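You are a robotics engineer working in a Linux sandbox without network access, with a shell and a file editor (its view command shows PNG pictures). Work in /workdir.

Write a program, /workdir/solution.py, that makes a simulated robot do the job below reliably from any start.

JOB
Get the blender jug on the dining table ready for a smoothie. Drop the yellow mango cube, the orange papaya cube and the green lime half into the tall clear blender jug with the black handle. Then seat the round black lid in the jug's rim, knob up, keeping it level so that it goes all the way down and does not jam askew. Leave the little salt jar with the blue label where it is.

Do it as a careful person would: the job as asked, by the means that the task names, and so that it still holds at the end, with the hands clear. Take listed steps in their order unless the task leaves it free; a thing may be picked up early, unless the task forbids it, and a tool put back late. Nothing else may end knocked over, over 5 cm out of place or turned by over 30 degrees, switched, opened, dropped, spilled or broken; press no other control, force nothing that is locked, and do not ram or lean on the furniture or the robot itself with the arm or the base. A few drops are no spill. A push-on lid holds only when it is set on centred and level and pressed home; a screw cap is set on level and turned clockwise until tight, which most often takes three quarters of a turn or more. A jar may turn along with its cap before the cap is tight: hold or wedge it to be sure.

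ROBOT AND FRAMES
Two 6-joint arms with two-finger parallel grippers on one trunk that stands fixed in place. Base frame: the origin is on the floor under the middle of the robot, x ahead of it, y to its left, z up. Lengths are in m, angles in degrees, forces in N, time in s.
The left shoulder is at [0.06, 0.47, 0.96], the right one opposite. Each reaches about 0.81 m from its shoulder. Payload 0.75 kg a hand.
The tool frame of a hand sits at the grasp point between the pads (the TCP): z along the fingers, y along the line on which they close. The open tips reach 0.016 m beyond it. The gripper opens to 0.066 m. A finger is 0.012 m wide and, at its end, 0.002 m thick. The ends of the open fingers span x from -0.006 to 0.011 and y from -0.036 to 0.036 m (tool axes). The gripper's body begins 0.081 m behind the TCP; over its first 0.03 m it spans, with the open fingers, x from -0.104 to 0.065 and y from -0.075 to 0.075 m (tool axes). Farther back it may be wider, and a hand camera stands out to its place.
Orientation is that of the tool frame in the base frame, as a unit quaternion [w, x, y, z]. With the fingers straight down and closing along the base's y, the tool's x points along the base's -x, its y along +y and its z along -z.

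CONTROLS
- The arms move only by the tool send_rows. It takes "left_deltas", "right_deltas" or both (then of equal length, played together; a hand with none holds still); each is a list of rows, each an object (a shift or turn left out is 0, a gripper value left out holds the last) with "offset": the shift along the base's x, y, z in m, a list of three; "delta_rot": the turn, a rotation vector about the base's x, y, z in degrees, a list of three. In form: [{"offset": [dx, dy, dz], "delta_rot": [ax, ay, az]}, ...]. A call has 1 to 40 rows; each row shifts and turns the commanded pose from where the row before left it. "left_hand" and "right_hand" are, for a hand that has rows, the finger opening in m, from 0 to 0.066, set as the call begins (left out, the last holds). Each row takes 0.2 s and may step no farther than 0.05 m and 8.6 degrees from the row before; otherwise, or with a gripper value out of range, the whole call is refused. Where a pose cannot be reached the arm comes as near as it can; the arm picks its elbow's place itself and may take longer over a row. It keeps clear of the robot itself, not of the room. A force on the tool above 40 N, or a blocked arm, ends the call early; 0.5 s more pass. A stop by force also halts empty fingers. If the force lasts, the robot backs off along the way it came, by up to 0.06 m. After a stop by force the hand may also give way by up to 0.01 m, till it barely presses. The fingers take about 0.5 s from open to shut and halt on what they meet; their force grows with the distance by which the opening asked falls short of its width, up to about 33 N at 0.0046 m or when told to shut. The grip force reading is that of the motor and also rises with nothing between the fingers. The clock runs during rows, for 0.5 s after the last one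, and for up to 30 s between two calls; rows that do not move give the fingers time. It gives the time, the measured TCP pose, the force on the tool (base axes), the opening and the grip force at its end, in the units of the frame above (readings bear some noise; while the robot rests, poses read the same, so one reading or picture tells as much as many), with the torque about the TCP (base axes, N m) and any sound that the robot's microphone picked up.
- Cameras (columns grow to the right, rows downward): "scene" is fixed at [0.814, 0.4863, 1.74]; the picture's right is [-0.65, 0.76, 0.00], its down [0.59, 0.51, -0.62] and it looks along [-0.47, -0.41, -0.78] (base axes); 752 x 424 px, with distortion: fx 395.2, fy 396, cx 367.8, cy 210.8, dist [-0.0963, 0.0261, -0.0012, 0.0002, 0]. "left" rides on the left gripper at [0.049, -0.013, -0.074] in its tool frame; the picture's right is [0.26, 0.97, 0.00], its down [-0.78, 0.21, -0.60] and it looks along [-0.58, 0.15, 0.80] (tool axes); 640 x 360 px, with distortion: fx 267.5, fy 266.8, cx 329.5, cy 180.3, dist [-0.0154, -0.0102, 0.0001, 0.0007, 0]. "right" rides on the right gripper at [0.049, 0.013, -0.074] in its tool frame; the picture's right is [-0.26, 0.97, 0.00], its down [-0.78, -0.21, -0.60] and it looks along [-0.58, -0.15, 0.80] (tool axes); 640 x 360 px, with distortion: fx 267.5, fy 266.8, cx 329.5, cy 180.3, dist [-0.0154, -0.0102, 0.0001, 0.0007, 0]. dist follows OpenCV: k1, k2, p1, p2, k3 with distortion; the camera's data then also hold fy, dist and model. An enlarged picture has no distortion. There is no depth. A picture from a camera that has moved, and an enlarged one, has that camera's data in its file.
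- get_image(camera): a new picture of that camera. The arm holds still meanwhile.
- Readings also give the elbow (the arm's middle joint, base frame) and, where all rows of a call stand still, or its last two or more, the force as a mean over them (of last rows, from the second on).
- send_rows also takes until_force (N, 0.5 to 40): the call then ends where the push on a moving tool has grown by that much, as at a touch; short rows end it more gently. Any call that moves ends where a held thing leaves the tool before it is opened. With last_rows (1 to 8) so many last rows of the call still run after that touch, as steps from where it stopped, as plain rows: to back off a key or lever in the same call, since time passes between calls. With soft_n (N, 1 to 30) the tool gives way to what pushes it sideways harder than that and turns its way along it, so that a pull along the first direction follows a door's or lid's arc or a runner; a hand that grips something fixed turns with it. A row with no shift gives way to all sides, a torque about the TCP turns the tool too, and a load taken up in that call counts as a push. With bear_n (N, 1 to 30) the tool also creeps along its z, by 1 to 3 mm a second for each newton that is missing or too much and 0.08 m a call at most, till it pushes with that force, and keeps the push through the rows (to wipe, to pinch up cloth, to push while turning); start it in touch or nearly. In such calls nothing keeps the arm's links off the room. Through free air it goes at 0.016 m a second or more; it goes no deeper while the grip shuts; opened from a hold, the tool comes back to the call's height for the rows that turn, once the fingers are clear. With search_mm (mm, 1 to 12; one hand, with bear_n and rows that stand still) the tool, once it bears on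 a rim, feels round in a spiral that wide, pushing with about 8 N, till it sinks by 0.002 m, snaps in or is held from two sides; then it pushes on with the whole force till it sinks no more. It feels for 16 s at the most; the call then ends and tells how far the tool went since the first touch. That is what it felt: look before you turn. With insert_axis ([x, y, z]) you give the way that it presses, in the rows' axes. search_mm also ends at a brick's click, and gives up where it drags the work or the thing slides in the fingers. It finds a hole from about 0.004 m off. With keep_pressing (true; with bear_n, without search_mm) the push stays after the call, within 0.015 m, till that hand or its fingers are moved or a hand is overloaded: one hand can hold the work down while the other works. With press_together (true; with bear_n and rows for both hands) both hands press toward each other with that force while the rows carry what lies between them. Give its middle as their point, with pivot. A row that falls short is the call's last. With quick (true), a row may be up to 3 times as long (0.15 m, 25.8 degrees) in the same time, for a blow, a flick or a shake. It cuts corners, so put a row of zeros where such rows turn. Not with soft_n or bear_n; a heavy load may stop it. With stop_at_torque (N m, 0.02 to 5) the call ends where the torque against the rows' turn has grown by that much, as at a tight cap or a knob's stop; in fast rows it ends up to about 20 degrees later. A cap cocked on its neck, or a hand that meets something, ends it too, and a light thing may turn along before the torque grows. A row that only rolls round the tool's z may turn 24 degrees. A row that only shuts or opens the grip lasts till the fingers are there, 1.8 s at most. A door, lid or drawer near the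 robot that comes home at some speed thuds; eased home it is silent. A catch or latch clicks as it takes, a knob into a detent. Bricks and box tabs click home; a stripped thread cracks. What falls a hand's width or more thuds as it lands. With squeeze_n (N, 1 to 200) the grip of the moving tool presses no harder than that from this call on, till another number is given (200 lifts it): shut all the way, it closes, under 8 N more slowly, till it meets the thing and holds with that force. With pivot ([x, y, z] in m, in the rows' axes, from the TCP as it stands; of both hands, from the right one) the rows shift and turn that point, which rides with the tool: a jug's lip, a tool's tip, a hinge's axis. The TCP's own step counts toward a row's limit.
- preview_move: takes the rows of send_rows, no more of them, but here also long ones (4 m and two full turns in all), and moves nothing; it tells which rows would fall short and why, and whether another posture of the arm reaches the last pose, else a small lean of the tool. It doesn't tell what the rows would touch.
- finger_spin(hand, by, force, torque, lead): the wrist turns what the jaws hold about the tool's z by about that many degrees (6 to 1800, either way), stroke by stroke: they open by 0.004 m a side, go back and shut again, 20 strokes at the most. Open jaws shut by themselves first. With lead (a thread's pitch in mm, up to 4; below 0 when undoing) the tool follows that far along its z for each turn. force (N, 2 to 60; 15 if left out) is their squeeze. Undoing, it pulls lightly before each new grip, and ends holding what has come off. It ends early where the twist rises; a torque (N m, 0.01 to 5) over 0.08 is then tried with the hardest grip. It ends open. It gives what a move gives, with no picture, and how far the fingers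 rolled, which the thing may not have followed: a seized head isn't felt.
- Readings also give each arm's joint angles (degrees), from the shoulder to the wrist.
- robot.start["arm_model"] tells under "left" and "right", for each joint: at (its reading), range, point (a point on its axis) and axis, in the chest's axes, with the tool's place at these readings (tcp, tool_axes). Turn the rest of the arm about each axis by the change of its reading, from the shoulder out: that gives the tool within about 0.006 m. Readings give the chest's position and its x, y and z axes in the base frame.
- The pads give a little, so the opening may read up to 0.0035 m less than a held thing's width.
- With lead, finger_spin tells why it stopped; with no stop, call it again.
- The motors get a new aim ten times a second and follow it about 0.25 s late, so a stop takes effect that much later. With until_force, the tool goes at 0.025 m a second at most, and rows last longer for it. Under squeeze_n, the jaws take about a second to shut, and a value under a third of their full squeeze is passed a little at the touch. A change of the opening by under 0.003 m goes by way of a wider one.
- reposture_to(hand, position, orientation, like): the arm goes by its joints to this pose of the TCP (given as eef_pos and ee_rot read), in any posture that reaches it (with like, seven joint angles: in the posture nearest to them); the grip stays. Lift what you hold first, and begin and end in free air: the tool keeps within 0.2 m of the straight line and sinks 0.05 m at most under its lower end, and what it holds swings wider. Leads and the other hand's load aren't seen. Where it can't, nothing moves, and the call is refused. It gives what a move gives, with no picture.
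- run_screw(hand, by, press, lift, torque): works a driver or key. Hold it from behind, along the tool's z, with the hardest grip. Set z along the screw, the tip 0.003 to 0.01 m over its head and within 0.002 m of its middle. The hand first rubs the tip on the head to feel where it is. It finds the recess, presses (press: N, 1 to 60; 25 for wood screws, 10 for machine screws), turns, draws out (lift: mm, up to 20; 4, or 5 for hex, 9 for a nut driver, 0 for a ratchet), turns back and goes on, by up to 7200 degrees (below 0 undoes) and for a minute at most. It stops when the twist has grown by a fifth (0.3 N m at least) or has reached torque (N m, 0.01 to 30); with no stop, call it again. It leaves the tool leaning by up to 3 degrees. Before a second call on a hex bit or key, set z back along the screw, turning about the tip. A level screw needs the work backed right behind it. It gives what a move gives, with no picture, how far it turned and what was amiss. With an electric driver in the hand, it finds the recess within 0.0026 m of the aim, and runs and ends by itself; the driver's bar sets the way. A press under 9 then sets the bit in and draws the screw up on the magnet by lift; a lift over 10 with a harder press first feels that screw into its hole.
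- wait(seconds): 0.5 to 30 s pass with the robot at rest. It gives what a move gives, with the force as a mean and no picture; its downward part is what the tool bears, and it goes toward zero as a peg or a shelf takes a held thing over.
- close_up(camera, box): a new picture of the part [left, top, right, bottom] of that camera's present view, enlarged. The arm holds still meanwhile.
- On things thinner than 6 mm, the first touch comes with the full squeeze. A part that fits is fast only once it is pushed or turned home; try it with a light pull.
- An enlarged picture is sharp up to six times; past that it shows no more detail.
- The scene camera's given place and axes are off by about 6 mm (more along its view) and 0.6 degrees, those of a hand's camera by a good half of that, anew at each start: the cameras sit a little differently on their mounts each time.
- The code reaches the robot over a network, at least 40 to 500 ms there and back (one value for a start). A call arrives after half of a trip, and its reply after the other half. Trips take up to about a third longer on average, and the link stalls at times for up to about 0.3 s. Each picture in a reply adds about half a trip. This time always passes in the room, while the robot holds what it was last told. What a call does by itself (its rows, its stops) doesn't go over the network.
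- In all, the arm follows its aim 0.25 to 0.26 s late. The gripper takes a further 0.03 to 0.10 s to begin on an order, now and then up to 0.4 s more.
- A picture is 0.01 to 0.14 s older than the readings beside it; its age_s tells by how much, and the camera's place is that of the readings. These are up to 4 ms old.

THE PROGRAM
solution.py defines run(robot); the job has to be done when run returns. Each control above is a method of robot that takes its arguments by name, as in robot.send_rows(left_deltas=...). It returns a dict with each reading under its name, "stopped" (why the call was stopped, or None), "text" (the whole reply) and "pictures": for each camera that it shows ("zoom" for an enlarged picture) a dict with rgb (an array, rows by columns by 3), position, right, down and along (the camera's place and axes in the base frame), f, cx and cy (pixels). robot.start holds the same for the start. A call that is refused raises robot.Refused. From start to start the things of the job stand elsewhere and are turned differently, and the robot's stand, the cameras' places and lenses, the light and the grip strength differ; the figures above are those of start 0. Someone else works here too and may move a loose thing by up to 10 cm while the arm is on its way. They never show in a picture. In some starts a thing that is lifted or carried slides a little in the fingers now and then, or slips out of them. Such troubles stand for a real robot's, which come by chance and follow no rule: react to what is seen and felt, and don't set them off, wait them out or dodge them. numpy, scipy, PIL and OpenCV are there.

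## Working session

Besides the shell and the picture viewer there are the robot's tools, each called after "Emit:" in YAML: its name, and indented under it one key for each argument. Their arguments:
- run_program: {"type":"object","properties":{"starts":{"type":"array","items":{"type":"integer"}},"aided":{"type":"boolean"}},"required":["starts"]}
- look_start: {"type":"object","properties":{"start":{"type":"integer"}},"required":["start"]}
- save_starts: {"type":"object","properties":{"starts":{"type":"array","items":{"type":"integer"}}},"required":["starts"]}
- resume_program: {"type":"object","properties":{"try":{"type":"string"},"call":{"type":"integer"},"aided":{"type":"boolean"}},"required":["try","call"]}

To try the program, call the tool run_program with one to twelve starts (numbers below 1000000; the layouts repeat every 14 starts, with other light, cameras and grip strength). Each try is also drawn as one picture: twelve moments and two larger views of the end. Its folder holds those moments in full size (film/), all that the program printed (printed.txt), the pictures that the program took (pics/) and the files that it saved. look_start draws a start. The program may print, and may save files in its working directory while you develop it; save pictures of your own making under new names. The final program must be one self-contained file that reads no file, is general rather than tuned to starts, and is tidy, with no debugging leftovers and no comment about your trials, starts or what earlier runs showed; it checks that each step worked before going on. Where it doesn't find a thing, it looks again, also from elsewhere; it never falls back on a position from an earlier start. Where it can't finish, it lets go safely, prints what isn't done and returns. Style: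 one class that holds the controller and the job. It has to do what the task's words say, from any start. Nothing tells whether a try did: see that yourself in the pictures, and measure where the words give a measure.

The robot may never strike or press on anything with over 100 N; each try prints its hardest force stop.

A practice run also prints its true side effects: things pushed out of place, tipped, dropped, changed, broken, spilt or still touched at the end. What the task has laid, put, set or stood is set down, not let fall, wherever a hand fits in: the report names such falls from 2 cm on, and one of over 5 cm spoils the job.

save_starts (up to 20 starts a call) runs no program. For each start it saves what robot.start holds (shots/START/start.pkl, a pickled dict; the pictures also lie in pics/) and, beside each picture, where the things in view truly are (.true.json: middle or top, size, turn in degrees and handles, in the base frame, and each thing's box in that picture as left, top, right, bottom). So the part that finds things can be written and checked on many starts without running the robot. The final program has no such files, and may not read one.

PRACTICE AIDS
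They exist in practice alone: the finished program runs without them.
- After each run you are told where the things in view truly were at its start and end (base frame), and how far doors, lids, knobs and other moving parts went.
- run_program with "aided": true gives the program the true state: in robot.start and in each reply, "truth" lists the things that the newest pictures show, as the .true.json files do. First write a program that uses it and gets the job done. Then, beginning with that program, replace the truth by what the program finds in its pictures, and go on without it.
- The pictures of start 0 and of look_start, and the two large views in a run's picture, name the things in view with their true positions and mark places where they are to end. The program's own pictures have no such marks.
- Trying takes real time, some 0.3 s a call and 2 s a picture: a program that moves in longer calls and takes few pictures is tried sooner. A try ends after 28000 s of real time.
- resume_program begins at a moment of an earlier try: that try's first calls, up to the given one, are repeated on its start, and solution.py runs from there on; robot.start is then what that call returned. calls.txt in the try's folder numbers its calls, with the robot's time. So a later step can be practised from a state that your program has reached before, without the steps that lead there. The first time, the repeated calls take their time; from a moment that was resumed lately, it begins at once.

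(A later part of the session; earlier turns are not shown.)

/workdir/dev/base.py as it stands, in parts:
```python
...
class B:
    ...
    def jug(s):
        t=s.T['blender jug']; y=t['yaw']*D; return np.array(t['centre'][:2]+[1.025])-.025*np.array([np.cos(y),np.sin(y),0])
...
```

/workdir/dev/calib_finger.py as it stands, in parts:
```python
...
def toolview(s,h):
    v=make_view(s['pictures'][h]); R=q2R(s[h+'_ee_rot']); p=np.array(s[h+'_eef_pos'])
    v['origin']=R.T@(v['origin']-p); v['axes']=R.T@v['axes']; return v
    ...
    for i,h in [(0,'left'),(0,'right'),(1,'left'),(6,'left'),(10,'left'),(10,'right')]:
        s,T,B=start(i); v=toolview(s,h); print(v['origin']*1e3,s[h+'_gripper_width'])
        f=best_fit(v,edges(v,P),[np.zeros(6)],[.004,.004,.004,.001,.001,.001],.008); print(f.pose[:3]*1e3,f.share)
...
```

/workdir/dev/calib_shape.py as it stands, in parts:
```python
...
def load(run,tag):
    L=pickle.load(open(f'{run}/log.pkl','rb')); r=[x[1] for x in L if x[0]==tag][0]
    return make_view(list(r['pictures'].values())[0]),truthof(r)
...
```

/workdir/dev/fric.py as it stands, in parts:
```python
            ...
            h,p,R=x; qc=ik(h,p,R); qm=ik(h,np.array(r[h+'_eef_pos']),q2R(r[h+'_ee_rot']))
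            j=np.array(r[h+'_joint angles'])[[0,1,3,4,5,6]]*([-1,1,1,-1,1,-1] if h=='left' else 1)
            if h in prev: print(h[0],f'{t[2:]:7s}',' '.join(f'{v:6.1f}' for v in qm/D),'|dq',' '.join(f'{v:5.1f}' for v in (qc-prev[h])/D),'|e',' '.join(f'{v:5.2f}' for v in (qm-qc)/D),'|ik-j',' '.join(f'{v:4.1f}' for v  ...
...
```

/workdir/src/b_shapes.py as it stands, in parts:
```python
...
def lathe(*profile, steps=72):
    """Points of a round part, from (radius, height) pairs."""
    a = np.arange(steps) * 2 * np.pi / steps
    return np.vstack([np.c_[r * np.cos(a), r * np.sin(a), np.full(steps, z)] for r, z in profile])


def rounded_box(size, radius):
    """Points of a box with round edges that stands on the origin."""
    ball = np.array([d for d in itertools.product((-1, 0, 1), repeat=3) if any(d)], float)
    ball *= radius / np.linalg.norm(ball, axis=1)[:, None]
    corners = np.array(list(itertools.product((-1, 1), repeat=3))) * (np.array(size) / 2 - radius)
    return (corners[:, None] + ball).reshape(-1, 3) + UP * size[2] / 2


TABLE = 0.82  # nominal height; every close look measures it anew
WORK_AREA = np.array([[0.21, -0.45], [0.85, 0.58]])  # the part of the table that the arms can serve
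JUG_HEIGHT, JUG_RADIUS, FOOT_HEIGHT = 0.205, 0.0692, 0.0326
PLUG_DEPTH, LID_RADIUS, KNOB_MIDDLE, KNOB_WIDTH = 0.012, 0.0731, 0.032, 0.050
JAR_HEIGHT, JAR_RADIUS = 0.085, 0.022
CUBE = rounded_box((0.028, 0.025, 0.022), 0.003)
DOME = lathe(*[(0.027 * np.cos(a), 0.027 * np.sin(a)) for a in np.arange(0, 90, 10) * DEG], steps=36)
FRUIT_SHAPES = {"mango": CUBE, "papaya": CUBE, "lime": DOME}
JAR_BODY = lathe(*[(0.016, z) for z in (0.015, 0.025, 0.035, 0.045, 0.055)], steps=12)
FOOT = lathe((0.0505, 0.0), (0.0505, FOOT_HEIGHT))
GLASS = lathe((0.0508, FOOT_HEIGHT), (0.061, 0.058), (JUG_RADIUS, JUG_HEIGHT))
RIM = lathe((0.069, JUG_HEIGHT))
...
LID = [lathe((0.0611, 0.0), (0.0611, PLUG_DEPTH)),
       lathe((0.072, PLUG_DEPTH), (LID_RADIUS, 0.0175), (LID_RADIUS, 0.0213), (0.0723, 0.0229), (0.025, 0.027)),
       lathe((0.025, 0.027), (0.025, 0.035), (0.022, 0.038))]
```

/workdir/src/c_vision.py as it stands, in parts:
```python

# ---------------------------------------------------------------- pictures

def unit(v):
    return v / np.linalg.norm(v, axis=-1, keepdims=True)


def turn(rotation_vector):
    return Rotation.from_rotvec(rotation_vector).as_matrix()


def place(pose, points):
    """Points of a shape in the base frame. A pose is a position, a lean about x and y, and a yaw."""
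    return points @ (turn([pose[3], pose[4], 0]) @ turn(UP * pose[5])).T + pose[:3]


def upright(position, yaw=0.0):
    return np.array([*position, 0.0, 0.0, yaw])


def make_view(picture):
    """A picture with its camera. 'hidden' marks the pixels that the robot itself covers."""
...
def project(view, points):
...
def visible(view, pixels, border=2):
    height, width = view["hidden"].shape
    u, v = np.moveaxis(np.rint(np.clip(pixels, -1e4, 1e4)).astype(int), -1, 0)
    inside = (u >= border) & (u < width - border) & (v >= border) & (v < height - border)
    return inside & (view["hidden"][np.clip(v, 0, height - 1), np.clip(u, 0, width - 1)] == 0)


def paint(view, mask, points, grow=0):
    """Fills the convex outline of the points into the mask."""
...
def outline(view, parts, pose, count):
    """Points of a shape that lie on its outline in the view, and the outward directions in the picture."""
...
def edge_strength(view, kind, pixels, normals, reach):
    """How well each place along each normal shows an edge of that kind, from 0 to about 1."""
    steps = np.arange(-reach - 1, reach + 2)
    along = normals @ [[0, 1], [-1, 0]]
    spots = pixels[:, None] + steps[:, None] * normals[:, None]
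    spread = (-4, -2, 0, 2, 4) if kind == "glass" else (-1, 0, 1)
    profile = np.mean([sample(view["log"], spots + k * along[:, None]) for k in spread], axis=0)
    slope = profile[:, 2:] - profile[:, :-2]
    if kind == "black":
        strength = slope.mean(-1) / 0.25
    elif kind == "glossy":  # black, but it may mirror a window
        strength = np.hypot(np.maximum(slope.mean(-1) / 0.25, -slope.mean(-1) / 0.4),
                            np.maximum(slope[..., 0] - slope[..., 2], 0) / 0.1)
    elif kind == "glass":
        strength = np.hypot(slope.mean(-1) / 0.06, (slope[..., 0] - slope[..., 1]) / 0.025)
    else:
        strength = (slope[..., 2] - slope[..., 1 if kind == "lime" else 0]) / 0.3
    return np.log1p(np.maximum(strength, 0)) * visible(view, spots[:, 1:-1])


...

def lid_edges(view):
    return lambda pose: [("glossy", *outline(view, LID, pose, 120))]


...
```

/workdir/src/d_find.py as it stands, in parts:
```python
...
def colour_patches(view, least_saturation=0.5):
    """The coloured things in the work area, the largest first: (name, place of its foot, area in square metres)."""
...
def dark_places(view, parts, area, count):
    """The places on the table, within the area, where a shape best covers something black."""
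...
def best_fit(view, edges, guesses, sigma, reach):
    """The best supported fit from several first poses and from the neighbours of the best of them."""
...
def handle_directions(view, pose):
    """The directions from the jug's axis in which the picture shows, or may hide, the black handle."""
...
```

```bash
cd /workdir; python3 - <<'E'
s=open('src/b_shapes.py').read()
s=s.replace('FRUIT_SHAPES = {"mango": CUBE, "papaya": CUBE, "lime": DOME}\n','')
s=s.replace('CUBE = rounded_box((0.028, 0.025, 0.022), 0.003)\n','CUBES = [rounded_box(np.roll((0.028, 0.025, 0.022), k), 0.003) for k in range(3)]  # on each of its faces\n')
s=s.replace('''steps=36)
JAR''','''steps=36)
DOMES = [DOME, DOME * (1, 1, -1) + UP * 0.027]  # cut side down and up
JAR''')
s+='''# A finger's outline as its hand's camera sees it, in the tool frame; y counts outward from the pad.
FINGER = np.array([(-0.0164, 0.0041, -0.03), (-0.001, 0.0, 0.015), (0.0085, 0.0, 0.015),
                   (0.0085, 0.002, 0.015), (0.0176, 0.0218, -0.03)])
'''
open('src/b_shapes.py','w').write(s)
s=open('src/c_vision.py').read()
s=s[:s.index('def lid_edges')]+'''def lid_edges(view, with_knob=False):
    def edges(pose):
        groups = [("glossy", *outline(view, LID, pose, 120))]
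        return groups + [("faint", *outline(view, LID[2:], pose, 40))] if with_knob else groups
    return edges


def jug_edges(view):
    return lambda pose: [("black", *outline(view, [FOOT], pose, 60)), ("faint", *outline(view, [GLASS], pose, 120)),
                         ("faint", *outline(view, [RIM], pose, 60))]


def fruit_edges(view, name, shape):
    return lambda pose: [(name, *outline(view, [shape], pose, 60))]


def finger_outline(side, opening):
    return (FINGER + (0, opening / 2, 0)) * (1, side, 1)


def finger_edges(view, opening):
    """The fingers' edges, for a view whose camera is given in the tool frame."""
    groups = []
    for side in (1, -1):
        corners = finger_outline(side, opening)
        for k, count in ((0, 14), (1, 5), (3, 14)):
            edge = corners[k + 1] - corners[k]
            points = corners[k] + np.linspace(0.12, 0.88, count)[:, None] * edge
            along = project(view, points + 0.01 * edge) - project(view, points)
            groups.append(("black", points, unit(along @ [[0, -1], [1, 0]]) * side))
    return lambda pose: groups
'''
s=s.replace('kind == "glass"','kind == "faint"')
open('src/c_vision.py','w').write(s)
E
cat > src/e_arm.py <<'E'


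# ---------------------------------------------------------------- arms

SHOULDERS = {"left": np.array([0.06, 0.47, 0.96]), "right": np.array([0.06, -0.47, 0.96])}
UPPER_ARM, FOREARM, HAND = np.array([0.06, 0.0, 0.3]), 0.3, 0.1997
REACH = 0.596  # shoulder to wrist, short of the stretched arm
JOINT_LIMITS = np.array([[-110, -100, 15, -70, -100, -160], [110, 66, 172, 70, 121, 160]]) * DEG
LEVERS = np.array([0.55, 0.5, 0.35, 0.25, 0.25, 0.25])  # travel of the hand for each radian of a joint
# Reading less command of each joint after it has turned forward and backward; refined with every move.
LAG = np.array([[-0.15, -0.6, -0.1, -0.15, -0.2, -0.15], [0.15, 1.4, 0.9, 0.15, 0.2, 0.15]]) * DEG
OPEN = 0.066
PADS = np.array([0.003, 0.0, 0.008])  # the middle between the fingertips, in the tool frame
# Balls (x, y, z, radius) in the tool frame that cover the fingers, their rail, the cameras and the motor.
HAND_BALLS = np.array(
    [(x, side * y, z, r) for side in (1, -1) for x, y, z, r in (
        (0.003, 0.035, 0.009, 0.008), (0.002, 0.04, -0.01, 0.014), (0.0, 0.047, -0.035, 0.022),
        (0.0, 0.05, -0.065, 0.026), (0.0, 0.052, -0.097, 0.027), (0.048, 0.01, -0.086, 0.019))]
    + [(0.02, 0.0, -0.105, 0.032), (-0.03, 0.0, -0.11, 0.036), (-0.072, 0.0, -0.11, 0.04),
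       (0.0, 0.0, -0.145, 0.042), (0.0, 0.0, -0.19, 0.042)])


def tool_axes(azimuth, tilt):
    """Fingers tilted from straight down toward an azimuth, closing on a level line."""
    return Rotation.from_euler("ZY", [azimuth, np.pi - tilt]).as_matrix()


def bearing(hand, point):
    return np.arctan2(point[1] - SHOULDERS[hand][1], point[0] - SHOULDERS[hand][0])


def level_direction(azimuth):
    return np.array([np.cos(azimuth), np.sin(azimuth), 0.0])


def arm_frames(hand, joints):
    """Elbows, wrists, grasp points and tool axes for rows of joint angles."""
    joints = np.atleast_2d(joints)
    elbow = SHOULDERS[hand] + Rotation.from_euler("ZY", joints[:, :2]).apply(UPPER_ARM)
    forearm = Rotation.from_euler("ZY", np.c_[joints[:, 0], joints[:, 1] + joints[:, 2]])
    wrist = elbow + forearm.apply(UP * FOREARM)
    axes = (forearm * Rotation.from_euler("ZYZ", joints[:, 3:])).as_matrix()
    return elbow, wrist, wrist + HAND * axes[:, :, 2], axes


def tool_pose(hand, joints):
    return [frames[0] for frames in arm_frames(hand, joints)[2:]]


def joint_angles(hand, position, axes, twist):
    """The joint angles for a tool pose, with the forearm's twist given."""
    wrist = position - HAND * axes[:, 2] - SHOULDERS[hand]
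    upper, crook = np.linalg.norm(UPPER_ARM), np.arctan2(UPPER_ARM[0], UPPER_ARM[2])
    bend = np.arccos(np.clip((wrist @ wrist - upper ** 2 - FOREARM ** 2) / (2 * upper * FOREARM), -1, 1))
    lean = np.arctan2(np.hypot(*wrist[:2]), wrist[2]) - np.arctan2(np.sin(bend), upper / FOREARM + np.cos(bend))
    base = np.arctan2(wrist[1], wrist[0])
    rest = Rotation.from_euler("ZYZ", [base, lean + bend, twist]).as_matrix().T @ axes
    pitch = np.arctan2(rest[0, 2], rest[2, 2])
    rest = turn([0, -pitch, 0]) @ rest
    return np.array([base, lean - crook, bend + crook, twist, pitch, np.arctan2(rest[1, 0], rest[0, 0])])


def reaching(hand, position, axes):
    """Joint angles that reach a pose within the limits and without twisting a straight wrist, or None."""
    if np.linalg.norm(position - HAND * axes[:, 2] - SHOULDERS[hand]) > REACH:
        return None
    joints = joint_angles(hand, position, axes, 0.0)
    ahead, aside, _ = Rotation.from_euler("ZY", [joints[0], joints[1] + joints[2]]).inv().apply(axes[:, 2])
    if abs(aside) > 0.002:
        if abs(ahead) < 0.2:
            return None
        joints = joint_angles(hand, position, axes, np.arctan(aside / ahead))
    return joints if np.all((joints > JOINT_LIMITS[0]) & (joints < JOINT_LIMITS[1])) else None


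def reaching_upright(hand, position, least_tilt=0.0):
    """Joint angles that reach a place with the fingers tilted outward no more than need be, or None."""
    solutions = (reaching(hand, position, tool_axes(bearing(hand, position), tilt))
                 for tilt in np.arange(least_tilt, 88 * DEG, 2 * DEG))
    return next((joints for joints in solutions if joints is not None), None)


def arm_balls(hand, joints, load):
    """Middles and radii of the balls that cover an arm and its load, for rows of joint angles."""
    elbow, wrist, position, axes = arm_frames(hand, joints)
    balls = np.vstack([HAND_BALLS, load])
    shares = np.linspace(0, 1, 7)[:-1, None]
    middles = [position[:, None] + balls[:, :3] @ axes.transpose(0, 2, 1),
               elbow[:, None] + shares * (wrist - elbow)[:, None],
               SHOULDERS[hand] + shares * (elbow - SHOULDERS[hand])[:, None]]
    return np.concatenate(middles, axis=1), np.r_[balls[:, 3], np.full(12, 0.042)]


def travel(change):
    """How far the hand goes, roughly, for changes of the joint angles."""
    return np.max(np.abs(change) * LEVERS, axis=-1)


def rows_between(hand, start, end):
    """Rows for send_rows that take the commanded pose from one set of joint angles to another."""
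    for count in itertools.count(1):
        _, _, positions, axes = arm_frames(hand, np.linspace(start, end, count + 1))
        shifts = np.diff(positions, axis=0)
        turns = Rotation.from_matrix(axes[1:] @ axes[:-1].transpose(0, 2, 1)).as_rotvec(degrees=True)
        if np.linalg.norm(shifts, axis=1).max() < 0.048 and np.linalg.norm(turns, axis=1).max() < 8.4:
            return [{"offset": shift.tolist(), "delta_rot": rotation.tolist()} for shift, rotation in zip(shifts, turns)]
E
cat > src/f_job.py <<'E'


# ---------------------------------------------------------------- the job

TRIES = 5
ON_TABLE = (0.02, 0.02, 0.004, 0.01, 0.01, 1e-3)  # spread of a pose that is sought on the table
ANYWHERE = (0.02, 0.02, 0.02, 0.06, 0.06, 1e-3)
STANDOFFS = ((0.12, 0.025), (0.04, 0.005), (0.0, 0.004))  # how far back from a grasp the hand looks; the miss allowed
HOVER, NEAR, HOME = PLUG_DEPTH + 0.035, PLUG_DEPTH + 0.007, -0.004  # heights of the lid above its seat
STEEPEST_TILT = 62 * DEG  # any more and the hand's camera touches the lid


class SmoothieJob:
    """Holds the controller of both arms, what is known of the table, and the steps of the job."""

    def __init__(self, robot):
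        self.robot = robot
        self.state = robot.start
        self.command = {hand: self.joints(hand) for hand in HANDS}
        self.lag = {hand: LAG.copy() for hand in HANDS}
        self.held = dict.fromkeys(HANDS)
        self.load = {hand: np.zeros((0, 4)) for hand in HANDS}  # balls that cover what a hand holds
        self.grip_pose = {}  # where a held thing's foot and its axis lie in the tool frame
        self.mount = {hand: Fit(np.zeros(6), None, 0.6, 0) for hand in HANDS}  # errors of the hand cameras' places
        self.scene_shift = np.zeros(3)  # takes the scene camera's frame to that of the arms
        self.cameras = {}  # the newest whole view of each camera
        self.things = {}  # the poses of what stands on the table
        self.lost = set()  # things that are no longer where they were last seen
        self.scene_spots = {}  # where the newest scene picture plainly showed things, without the shift
        self.handle = np.arange(0, 360, 20) * DEG
        self.jug_seen_by = {}  # the jug's pose in each camera that watches the lid go on
        self.in_jug = set()
        self.lid_seated = False

    # ------------------------------------------------------------ moving

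    def pose(self, hand):
        w, x, y, z = self.state[hand + "_ee_rot"]
        return np.array(self.state[hand + "_eef_pos"], float), Rotation.from_quat([x, y, z, w]).as_matrix()

    def joints(self, hand):
        twist = self.state[hand + "_joint angles"][4] * DEG
        return joint_angles(hand, *self.pose(hand), -twist if hand == "left" else twist)

    def send(self, hand, commands, **options):
        """Commands joint angles one after the other and lets the arm come to rest. False if it was stopped."""
        rows = []
        for command in commands:
            rows += rows_between(hand, self.command[hand], command)
            self.command[hand] = command
        rows.append({"offset": [0.0, 0.0, 0.0]})
        for first in range(0, len(rows), 40):
            self.state = self.robot.send_rows(**{hand + "_deltas": rows[first:first + 40]}, **options)
            if self.state["stopped"]:
                self.command[hand] = self.joints(hand)
                return False
        return True

    def follow(self, hand, path, step=0.035):
        """Goes through joint angles, commanding each joint ahead by what its friction and sag hold it back."""
        start = previous = self.joints(hand)
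        lead, lag = self.command[hand] - start, self.lag[hand]
        backward, moved, commands = np.zeros(6, int), np.zeros(6, bool), []
        for goal in path:
            moving = np.abs(goal - previous) * LEVERS > 0.0004
            backward = np.where(moving, goal < previous, backward)
            lead = np.where(moving, -lag[backward, range(6)], lead)
            count = int(1.4 * travel(goal - previous) / step) + 1
            shares = np.arange(1, count + 1) / count
            commands += [previous + (goal - previous) * moving * (s - 0.1 * np.sin(2 * np.pi * s)) + lead for s in shares]
            previous, moved = goal, moved | moving
        if not self.send(hand, commands):
            return False
        reached = self.joints(hand)
        surprise = (reached - self.command[hand] - lag[backward, range(6)]) * moved
        stuck = moved & (np.abs(reached - start) < 0.3 * np.abs(previous - start))
        lag[backward, range(6)] += surprise + 0.08 * stuck * (2 * backward - 1) * (LAG[1] - LAG[0])
        other = lag[1 - backward, range(6)] + surprise * (np.abs(previous - start) > 3 * DEG)
        width = np.clip((lag[backward, range(6)] - other) * (2 * backward - 1), 0.2 * (LAG[1] - LAG[0]), 2 * (LAG[1] - LAG[0]))
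        lag[1 - backward, range(6)] = lag[backward, range(6)] - width * (2 * backward - 1)
        return True

    def settle(self, hand, goal, tolerance):
        for _ in range(4):
            if np.linalg.norm(tool_pose(hand, goal)[0] - self.pose(hand)[0]) < tolerance:
                break
            if not self.follow(hand, [goal]):
                return False
        return True

    def move(self, hand, goal, tolerance=0.006, ignore=None, step=0.035):
        """Goes to joint angles by a way that keeps clear of things. False if there is none or the arm was stopped."""
        path = None if goal is None else self.route(hand, goal, ignore)
        return path is not None and self.follow(hand, path, step) and self.settle(hand, goal, tolerance)

    def shift(self, hand, offset, step=0.02):
        """Moves the tool by an offset, or by as much of it as can be reached."""
        position, axes = self.pose(hand)
        now = self.joints(hand)
        for share in (1.0, 0.7, 0.4, 0.2):
            if np.linalg.norm(position + share * offset - HAND * axes[:, 2] - SHOULDERS[hand]) < REACH + 0.004:
                return self.follow(hand, [joint_angles(hand, position + share * offset, axes, now[3])], step)
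        return False

    def back_off(self, hand, distance=0.06):
        """Draws the hand back along its fingers and upward."""
        return self.shift(hand, distance * unit(0.7 * UP - self.pose(hand)[1][:, 2]))

    def park(self, hand):
        goal = reaching_upright(hand, SHOULDERS[hand] + (0.24, 0.0, 0.2))
        return travel(goal - self.joints(hand)) < 0.03 or self.move(hand, goal, 0.03, step=0.045)

    def obstacles(self, ignore):
        """Upright cylinders (x, y, radius, top) that cover the things."""
        sizes = {"jug": (JUG_RADIUS, JUG_HEIGHT), "lid": (LID_RADIUS, 0.04), "salt": (JAR_RADIUS, JAR_HEIGHT)}
        cylinders = [(*SHOULDERS["left"][:2], 0.0, TABLE - 1)]
        for name, pose in self.things.items():
            radius, height = sizes.get(name, (0.025, 0.027))
            if name != ignore:
                cylinders.append((*pose[:2], radius, pose[2] + height))
            if name == "jug" != ignore:
                cylinders += [(*(pose[:3] + 0.095 * level_direction(yaw))[:2], 0.025, TABLE + 0.187) for yaw in self.handle]
        return np.array(cylinders)

    def clearance(self, hand, joints, ignore=None, table=True):
        """The least gap from the arm and its load to the things and the other arm, for rows of joint angles."""
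        middles, radii = arm_balls(hand, joints, self.load[hand])
        cylinders = self.obstacles(ignore)
        beside = np.linalg.norm(middles[:, :, None, :2] - cylinders[:, :2], axis=-1) - cylinders[:, 2]
        above = middles[:, :, 2:] - cylinders[:, 3]
        gaps = (np.hypot(beside.clip(0), above.clip(0)) + np.maximum(beside, above).clip(max=0)).min(-1)
        others, other_radii = arm_balls(OTHER[hand], self.joints(OTHER[hand]), self.load[OTHER[hand]])
        gaps = np.minimum(gaps, (np.linalg.norm(middles[:, :, None] - others[0], axis=-1) - other_radii).min(-1))
        if table:
            gaps = np.minimum(gaps, middles[:, :, 2] - TABLE)
        return (gaps - radii).min(-1)

    def waypoints(self, hand, ends):
        """Joint angles to go by between two others: above and behind each, and high and drawn in."""
        points, poses = [], [tool_pose(hand, end) for end in ends]
        for end, (position, axes) in zip(ends, poses):
            for offset in (0.06 * UP, 0.14 * UP, 0.22 * UP, -0.08 * axes[:, 2], 0.1 * UP - 0.12 * axes[:, 2]):
                points.append(reaching(hand, position + offset, axes))
        tilt = min(np.arccos(-axes[2, 2]) for _, axes in poses)
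        for azimuth in np.linspace(ends[0][0], ends[1][0], 3):
            for radius, height in ((0.3, 1.02), (0.3, 1.16), (0.45, 1.02), (0.45, 1.14), (0.58, 1.13), (0.66, 1.12)):
                spot = SHOULDERS[hand] * (1, 1, 0) + radius * level_direction(azimuth) + height * UP
                points.append(reaching_upright(hand, spot, tilt))
        return [point for point in points if point is not None]

    def route(self, hand, goal, ignore):
        """The cheapest path to the goal over waypoints, where nearness to things costs extra; None if there is none."""
        ends = np.array([self.joints(hand), goal])
        nodes = np.array([*ends, *self.waypoints(hand, ends)]) if travel(goal - ends[0]) > 0.02 else ends
        end_gaps, end_places = self.clearance(hand, ends, ignore), arm_frames(hand, ends)[2]
        queue, visited = [(0.0, 0.0, [0])], set()
        while queue:
            _, cost, path = heapq.heappop(queue)
            if path[-1] == 1:
                return list(nodes[path[1:]])
            if path[-1] in visited:
                continue
            visited.add(path[-1])
            samples = np.linspace(nodes[path[-1]], nodes, 24, axis=1).reshape(-1, 6)
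            gaps = self.clearance(hand, samples, ignore)
            from_ends = np.linalg.norm(arm_frames(hand, samples)[2][:, None] - end_places, axis=-1)
            needed = np.minimum((end_gaps + 0.15 * from_ends).min(1) - 0.006, 0.025)
            free = (gaps > needed).reshape(len(nodes), -1).all(1)
            nearness = (((0.06 - gaps).clip(0) / 0.02) ** 2).reshape(len(nodes), -1).mean(1)
            costs = cost + travel(nodes - nodes[path[-1]]) * (1 + nearness) + 0.08
            for k in np.flatnonzero(free):
                if k not in visited:
                    heapq.heappush(queue, (costs[k] + travel(goal - nodes[k]), costs[k], path + [int(k)]))
        return None

    # ------------------------------------------------------------ gripping

    def set_fingers(self, hand, opening, **options):
        return self.send(hand, [self.command[hand]], **{hand + "_hand": opening}, **options)

    def grip(self, hand, name):
        """Shuts the fingers on a thing and lifts it. False if they come up empty."""
        self.set_fingers(hand, 0.0, squeeze_n=200 if name == "lid" else 15)
        position, axes = self.pose(hand)
        foot = self.things.pop(name)[:3]
        if name == "lid":
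            balls = [(*(foot + 0.056 * level_direction(a) + 0.016 * UP), 0.018) for a in np.arange(0, 360, 30) * DEG]
        else:
            balls = [(*(foot + 0.012 * UP), 0.028 if name == "lime" else 0.02)]
        self.held[hand], self.load[hand] = name, np.array(balls)
        self.load[hand][:, :3] = (self.load[hand][:, :3] - position) @ axes
        self.grip_pose[hand] = (foot - position) @ axes, UP @ axes
        if self.holds(hand):
            self.shift(hand, 0.05 * (UP if name == "lid" else -axes[:, 2]), 0.015)
        return self.holds(hand)

    def holds(self, hand):
        """Whether the hand still has its load; if it has not, it is opened."""
        if self.held[hand] and self.state["stopped"]:
            self.set_fingers(hand, 0.0)
        if self.held[hand] and self.state[hand + "_gripper_width"] < 0.012:
            self.release(hand)
        return self.held[hand] is not None

    def release(self, hand):
        self.held[hand], self.load[hand] = None, np.zeros((0, 4))
        for _ in range(3):
            self.set_fingers(hand, OPEN)
            if self.state[hand + "_gripper_width"] > OPEN - 0.003:
                break

    def load_pose(self, hand):
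        """Where the foot of the held thing is, and where its axis points."""
        position, axes = self.pose(hand)
        return position + axes @ self.grip_pose[hand][0], axes @ self.grip_pose[hand][1]

    def placing(self, hand, foot, levelling=1.0):
        """Joint angles that bring the held thing's foot to a place, upright as far as the levelling says."""
        axes = turn(levelling * np.cross(self.load_pose(hand)[1], UP)) @ self.pose(hand)[1]
        for _ in range(2):
            position = foot - axes @ self.grip_pose[hand][0]
            fingers = np.cross(UP, axes[:, 1]) if axes[2, 2] < -0.99 else axes[:, 2]
            axes = turn(UP * (bearing(hand, position) - np.arctan2(fingers[1], fingers[0]))) @ axes if axes[2, 2] >= -0.99 else axes
        return reaching(hand, foot - axes @ self.grip_pose[hand][0], axes)

    def put_down(self, hand, near):
        """Sets the held thing down on a free part of the table, close to a place if it can."""
        options = []
        for spot in itertools.product(np.arange(0.35, 0.56, 0.04), np.arange(-0.22, 0.35, 0.04), [TABLE]):
            above, down = (self.placing(hand, np.array(spot) + height * UP) for height in (0.05, -0.002))
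            if above is not None and down is not None:
                gap = self.clearance(hand, [above, down], table=False).min()
                options.append((np.linalg.norm(spot[:2] - near[:2]) + 20 * max(0.05 - gap, 0), spot, above, down))
        for _, spot, above, down in sorted(options, key=lambda option: option[0])[:3]:
            if self.move(hand, above) and self.follow(hand, [down], 0.008):
                self.things[self.held[hand]] = upright(spot)
                self.release(hand)
                return self.back_off(hand)
            if not self.holds(hand):
                break
        return False

    # ------------------------------------------------------------ looking

    def view_of(self, camera, picture):
        """A picture with its camera's place corrected and the robot's own parts marked as hidden."""
        view = make_view(picture)
        if camera == "scene":
            view["origin"] += self.scene_shift
        else:
            position, axes = self.pose(camera)
            view["origin"] -= axes @ self.mount[camera].pose[:3]
            for side in (1, -1):
                corners = finger_outline(side, self.state[camera + "_gripper_width"])
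                root = [corners[k] + (corners[k] - corners[tip]) * more for k, tip in ((0, 1), (4, 3)) for more in (0.3, 0.7, 1)]
                paint(view, view["hidden"], position + np.vstack([corners, root]) @ axes.T, view["f"][0] / 70)
        ball = rounded_box((2, 2, 2), 1) - UP
        for hand in set(HANDS) - {camera}:
            middles, radii = arm_balls(hand, self.joints(hand), np.zeros((0, 4)))
            for middle, radius in zip(middles[0], radii):
                paint(view, view["hidden"], middle + ball * (radius + 0.008))
        return view

    def check_mount(self, hand, picture):
        """Finds from the fingers in a picture where the camera truly sits on its hand."""
        view, (position, axes) = make_view(picture), self.pose(hand)
        view["origin"], view["axes"] = (view["origin"] - position) @ axes, axes.T @ view["axes"]
        edges = finger_edges(view, self.state[hand + "_gripper_width"])
        fit = best_fit(view, edges, [np.zeros(6)], (0.004, 0.004, 0.004, 0.003, 0.003, 0.006), 0.008)
        if fit.share > self.mount[hand].share:
            self.mount[hand] = fit

    def look(self, camera, picture=None):
        picture = picture or self.robot.get_image(camera=camera)["pictures"][camera]
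        if camera in HANDS and self.held[camera] is None and self.mount[camera].share < 0.85:
            self.check_mount(camera, picture)
        self.cameras[camera] = self.view_of(camera, picture)
        return self.cameras[camera]

    def zoom(self, camera, foot, height, radius):
        """An enlarged view of an upright cylinder; the camera has not moved since its last whole view."""
        whole = self.cameras[camera]
        pixels = project(whole, foot + lathe((radius, -0.02), (radius, height), steps=12))
        size = whole["hidden"].shape[::-1]
        low = np.clip(pixels.min(0), 0, np.subtract(size, 40))
        box = [int(edge) for edge in (*low, *np.clip(pixels.max(0), low + 40, size))]
        return self.view_of(camera, self.robot.close_up(camera=camera, box=box)["pictures"]["zoom"])

    def hide_lid(self, view, pose):
        """A copy of the view in which the lid counts as hidden."""
        return dict(view, hidden=paint(view, view["hidden"].copy(), place(pose, np.vstack(LID)), view["f"][0] / 100))

    def locate(self, view, name, sigma=ON_TABLE):
        """The jug's or the lid's pose in a view, sought at its last place and then all over the table, or None."""
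        edges, parts = (jug_edges(view), [FOOT]) if name == "jug" else (lid_edges(view), LID)
        if name in self.things:
            fit = best_fit(view, edges, [self.things[name]], sigma, 0.012)
            if fit.share > 0.68 and fit.found > 40:
                return fit.pose
        fit = best_fit(view, edges, [upright(spot) for spot in dark_places(view, parts, WORK_AREA, 8)], sigma, 0.015)
        return fit.pose if fit.share > 0.6 and fit.found > (90 if name == "jug" else 50) else None

    def is_in_jug(self, view, spot):
        """Whether a patch that seems to lie at a spot on the table really lies in the jug."""
        line = spot + 0.011 * UP - view["origin"]
        inside = view["origin"] + line * (TABLE + FOOT_HEIGHT + 0.015 - view["origin"][2]) / line[2]
        return "jug" in self.things and np.linalg.norm(inside[:2] - self.things["jug"][:2]) < 0.056

    def sightings(self, view, names):
        """The poses of those of the named things that a view shows on the table."""
        found = {name: self.locate(view, name) for name in ("jug", "lid") if name in names}
        found = {name: upright([*pose[:2], TABLE]) for name, pose in found.items() if pose is not None}
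        for name, spot, _ in colour_patches(view):
            if name in names and name not in found and (name == "salt" or not self.is_in_jug(view, spot)):
                found[name] = upright(spot)
        return found

    def note_contents(self, view):
        for name, spot, _ in colour_patches(view, 0.35):
            if name in FRUITS and name not in self.things and name not in self.held.values() and self.is_in_jug(view, spot):
                self.in_jug.add(name)

    def loose_things(self):
        """The things that are to be sought on the table."""
        names = {"jug", "lid", "salt", *FRUITS} - set(self.held.values()) - self.in_jug
        return {name for name in names if name not in self.things or self.things[name][2] < TABLE + 0.1}

    def survey(self, picture=None):
        """Brings what is known of the table up to date with the scene camera."""
        view, names = self.look("scene", picture), self.loose_things()
        found, last_jug = self.sightings(view, names), self.things.get("jug")
        self.scene_spots = {}
        for name in names & {*found, *self.things}:
            pose = found.get(name, self.things.get(name))
            around = pose[:3] + lathe((0.05 if name in ("jug", "lid") else 0.015, 0.02), steps=12)
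            plain = visible(view, project(view, around)).mean() > 0.7
            if name in found and (plain or name not in self.things or name in self.lost
                                  or np.linalg.norm(pose[:2] - self.things[name][:2]) > 0.01):
                self.things[name] = np.r_[pose[:5], self.things.get(name, pose)[5]]
                self.lost.discard(name)
                if plain:
                    self.scene_spots[name] = pose[:3] - self.scene_shift
            elif name not in found and plain:
                self.lost.add(name)
        if "jug" in found and (last_jug is None or np.linalg.norm(found["jug"][:2] - last_jug[:2]) > 0.01):
            self.study_jug(first=last_jug is None)

    def study_jug(self, first):
        """Finds the handle in an enlarged view. The jug's size also shows how far off the scene camera's height is."""
        view = self.zoom("scene", self.things["jug"][:3], JUG_HEIGHT + 0.01, 0.125)
        fit = best_fit(view, jug_edges(view), [self.things["jug"]], (0.02, 0.02, 0.012, 0.012, 0.012, 1e-3), 0.01)
        self.handle = handle_directions(view, fit.pose) if fit.share > 0.6 else np.arange(0, 360, 20) * DEG
        if first and fit.share > 0.7:
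            self.scene_shift[2] += TABLE - fit.pose[2]
            self.survey()

    def watching(self, hand):
        """Joint angles from which the hand's camera sees the whole jug between its fingers, or None."""
        rim, options = self.things["jug"][:3] + JUG_HEIGHT * UP, []
        for swing, distance, tilt in itertools.product((0, -20, 20, -40, 40), (0.215, 0.26), (22, 30)):
            azimuth = bearing(hand, rim) + swing * DEG
            position = rim - distance * level_direction(azimuth) + distance * np.tan((45 - tilt) * DEG) * UP
            joints = reaching(hand, position + 0.01 * UP, tool_axes(azimuth, tilt * DEG))
            if joints is not None and self.clearance(hand, joints)[0] > 0.04:
                options.append(joints)
        return options[0] if options else None

    def lookouts(self, name):
        """Hands with joint angles from which to search the table, and for a fruit first the jug."""
        if name in FRUITS and "jug" in self.things:
            yield from ((hand, self.watching(hand)) for hand in HANDS)
        for radius, azimuth in itertools.product((0.28, 0.42), (-45, -15, -75, 10)):
            for hand, side in (("left", 1), ("right", -1)):
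                spot = SHOULDERS[hand] + radius * level_direction(side * azimuth * DEG) + 0.21 * UP
                yield hand, reaching_upright(hand, spot)

    def knows(self, name):
        return name in self.in_jug or (name in self.things and name not in self.lost)

    def find(self, name, looks=18):
        """Makes sure where a thing is: by the scene camera and, if that fails, by the hands' cameras from elsewhere."""
        self.survey()
        if name in FRUITS and not self.knows(name) and self.knows("jug"):
            self.note_contents(self.zoom("scene", self.things["jug"][:3], JUG_HEIGHT, 0.1))
        for hand, joints in itertools.islice(self.lookouts(name), looks):
            if self.knows(name):
                break
            if self.held[hand] is None and self.move(hand, joints, 0.03):
                view = self.look(hand)
                for other, pose in self.sightings(view, {n for n in self.loose_things() if not self.knows(n)}).items():
                    self.things[other] = pose
                    self.lost.discard(other)
                self.note_contents(view)
                self.park(hand)
        return self.knows(name)

    def look_closely(self, hand, name, spread):
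        """A thing's pose as the hand's camera sees it, or None. The spread is the doubt in its height."""
        view, last = self.look(hand), self.things[name]
        if name == "lid":
            edges, sigma = lid_edges(view, with_knob=True), (0.02, 0.02, spread, 0.04, 0.04, 1e-3)
            fit = best_fit(view, edges, [last], sigma, 1.5 * spread)
            if fit.share < 0.55:
                spots = dark_places(view, LID, [last[:2] - 0.12, last[:2] + 0.12], 6)
                fit = best_fit(view, edges, [last] + [upright(spot) for spot in spots], sigma, 0.012)
            return fit.pose if fit.share > 0.5 and fit.found > 25 else None
        patches = colour_patches(view)
        if "salt" not in self.things:
            self.things.update({"salt": upright(spot) for kind, spot, _ in patches if kind == "salt"})
        spots = [spot for kind, spot, _ in patches if kind == name and np.linalg.norm(spot[:2] - last[:2]) < 0.15]
        if not spots:
            return None
        line = spots[0] + 0.011 * UP - view["origin"]
        guess = spots[0] + line * (last[2] - TABLE) / line[2]
        shapes, yaws = (DOMES, [0]) if name == "lime" else (CUBES, np.arange(0, 180, 30) * DEG)
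        sigma = (0.01, 0.01, spread, 0.02, 0.02, 1e-3 if name == "lime" else 0.5)
        fits = [best_fit(view, fruit_edges(view, name, shape), [upright(guess, yaw) for yaw in yaws], sigma, 0.006)
                for shape in shapes]
        fit = max(fits, key=lambda fit: fit.share + 0.1 * (fit is fits[0]))
        return fit.pose if fit.share > 0.5 else upright(guess, last[5])

    def align_scene(self, name, limit):
        """Shifts the scene camera's frame so that it has a thing where the hand has just seen it."""
        if name in self.scene_spots:
            change = (self.things[name][:3] - self.scene_spots[name] - self.scene_shift) * (1, 1, 0)
            if np.linalg.norm(change) < limit and np.linalg.norm((self.scene_shift + change)[:2]) < 0.045:
                self.scene_shift += change
                for other in set(self.things) - {name}:
                    self.things[other][:3] += change

    # ------------------------------------------------------------ picking up

    def grasp_point(self, name, axes):
        """Where the tool must be to hold a thing with these axes."""
        pose = self.things[name]
        if name == "lid":
            return pose[:3] + (KNOB_MIDDLE + 0.004) * UP - axes @ (PADS + 0.002 * UP)
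        return pose[:3] + 0.0125 * UP - axes @ PADS

    def approach(self, hand, name, axes, standoff):
        return reaching(hand, self.grasp_point(name, axes) - standoff * axes[:, 2], axes)

    def choose_grasp(self, hand, name, tilts):
        """The cost and the tool axes of the best grasp: clear of other things, upright and square on a cube."""
        pose, now, best = self.things[name], self.pose(hand)[1], (np.inf, None)
        for swing, tilt in itertools.product(np.arange(-90, 91, 7.5) * DEG, tilts):
            azimuth = bearing(hand, pose) + swing
            axes = tool_axes(azimuth, tilt)
            askew = abs((azimuth - pose[5] + 45 * DEG) % (90 * DEG) - 45 * DEG) if name in ("mango", "papaya") else 0
            cost = 0.5 * abs(swing) + tilt + (askew / (12 * DEG)) ** 2 + 0.1 * np.linalg.norm(axes - now)
            if cost < best[0]:
                joints = [self.approach(hand, name, axes, standoff) for standoff in (0.0, 0.04, 0.08, 0.12)]
                if all(angles is not None for angles in joints):
                    gap = self.clearance(hand, joints, name, table=False).min()
                    cost += (max(0.04 - gap, 0) / 0.012) ** 2 + 2 * np.ptp(np.array(joints)[:, 3])
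                    if gap > 0.004 and cost < best[0]:
                        best = (cost, axes)
        return best

    def take(self, hand, name, tilts):
        """Steers the hand onto a thing, looking at it from ever closer, then grips and lifts it."""
        stage, axes = 0, None
        for _ in range(14):
            standoff, allowed = STANDOFFS[stage]
            if axes is None:
                axes = self.choose_grasp(hand, name, tilts)[1]
            if axes is None or not self.move(hand, self.approach(hand, name, axes, standoff), allowed / 3,
                                             name if stage else None, 0.035 if stage < 2 else 0.012):
                break
            aimed = self.things[name].copy()
            if stage == 0:
                self.survey()
            seen = self.look_closely(hand, name, 0.01 if stage == 0 else 0.004)
            if seen is None:
                self.survey()
                if np.linalg.norm(self.things[name][:2] - aimed[:2]) < 0.02:
                    self.lost.add(name)
                    break
            else:
                self.things[name] = seen
                self.lost.discard(name)
                self.align_scene(name, 0.04 if stage == 0 else 0.012)
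            position, actual = self.pose(hand)
            miss = np.linalg.norm(self.grasp_point(name, actual) - standoff * actual[:, 2] - position)
            if seen is not None and miss < allowed and stage == 2:
                return self.grip(hand, name)
            if stage == 0:
                stage, axes = int(seen is not None and miss < allowed), None
            elif miss < allowed:
                stage += 1
            elif miss > (0.03 if stage == 1 else 0.009):
                self.back_off(hand, 0.04)
                stage, axes = (0, None) if miss > 0.03 else (1, axes)
            elif name != "lid" or stage == 1:
                axes = tool_axes(np.arctan2(-axes[0, 1], axes[1, 1]), np.arccos(-axes[2, 2]))
        if stage:
            self.back_off(hand)
        return False
E
```

```text
(no output)
```

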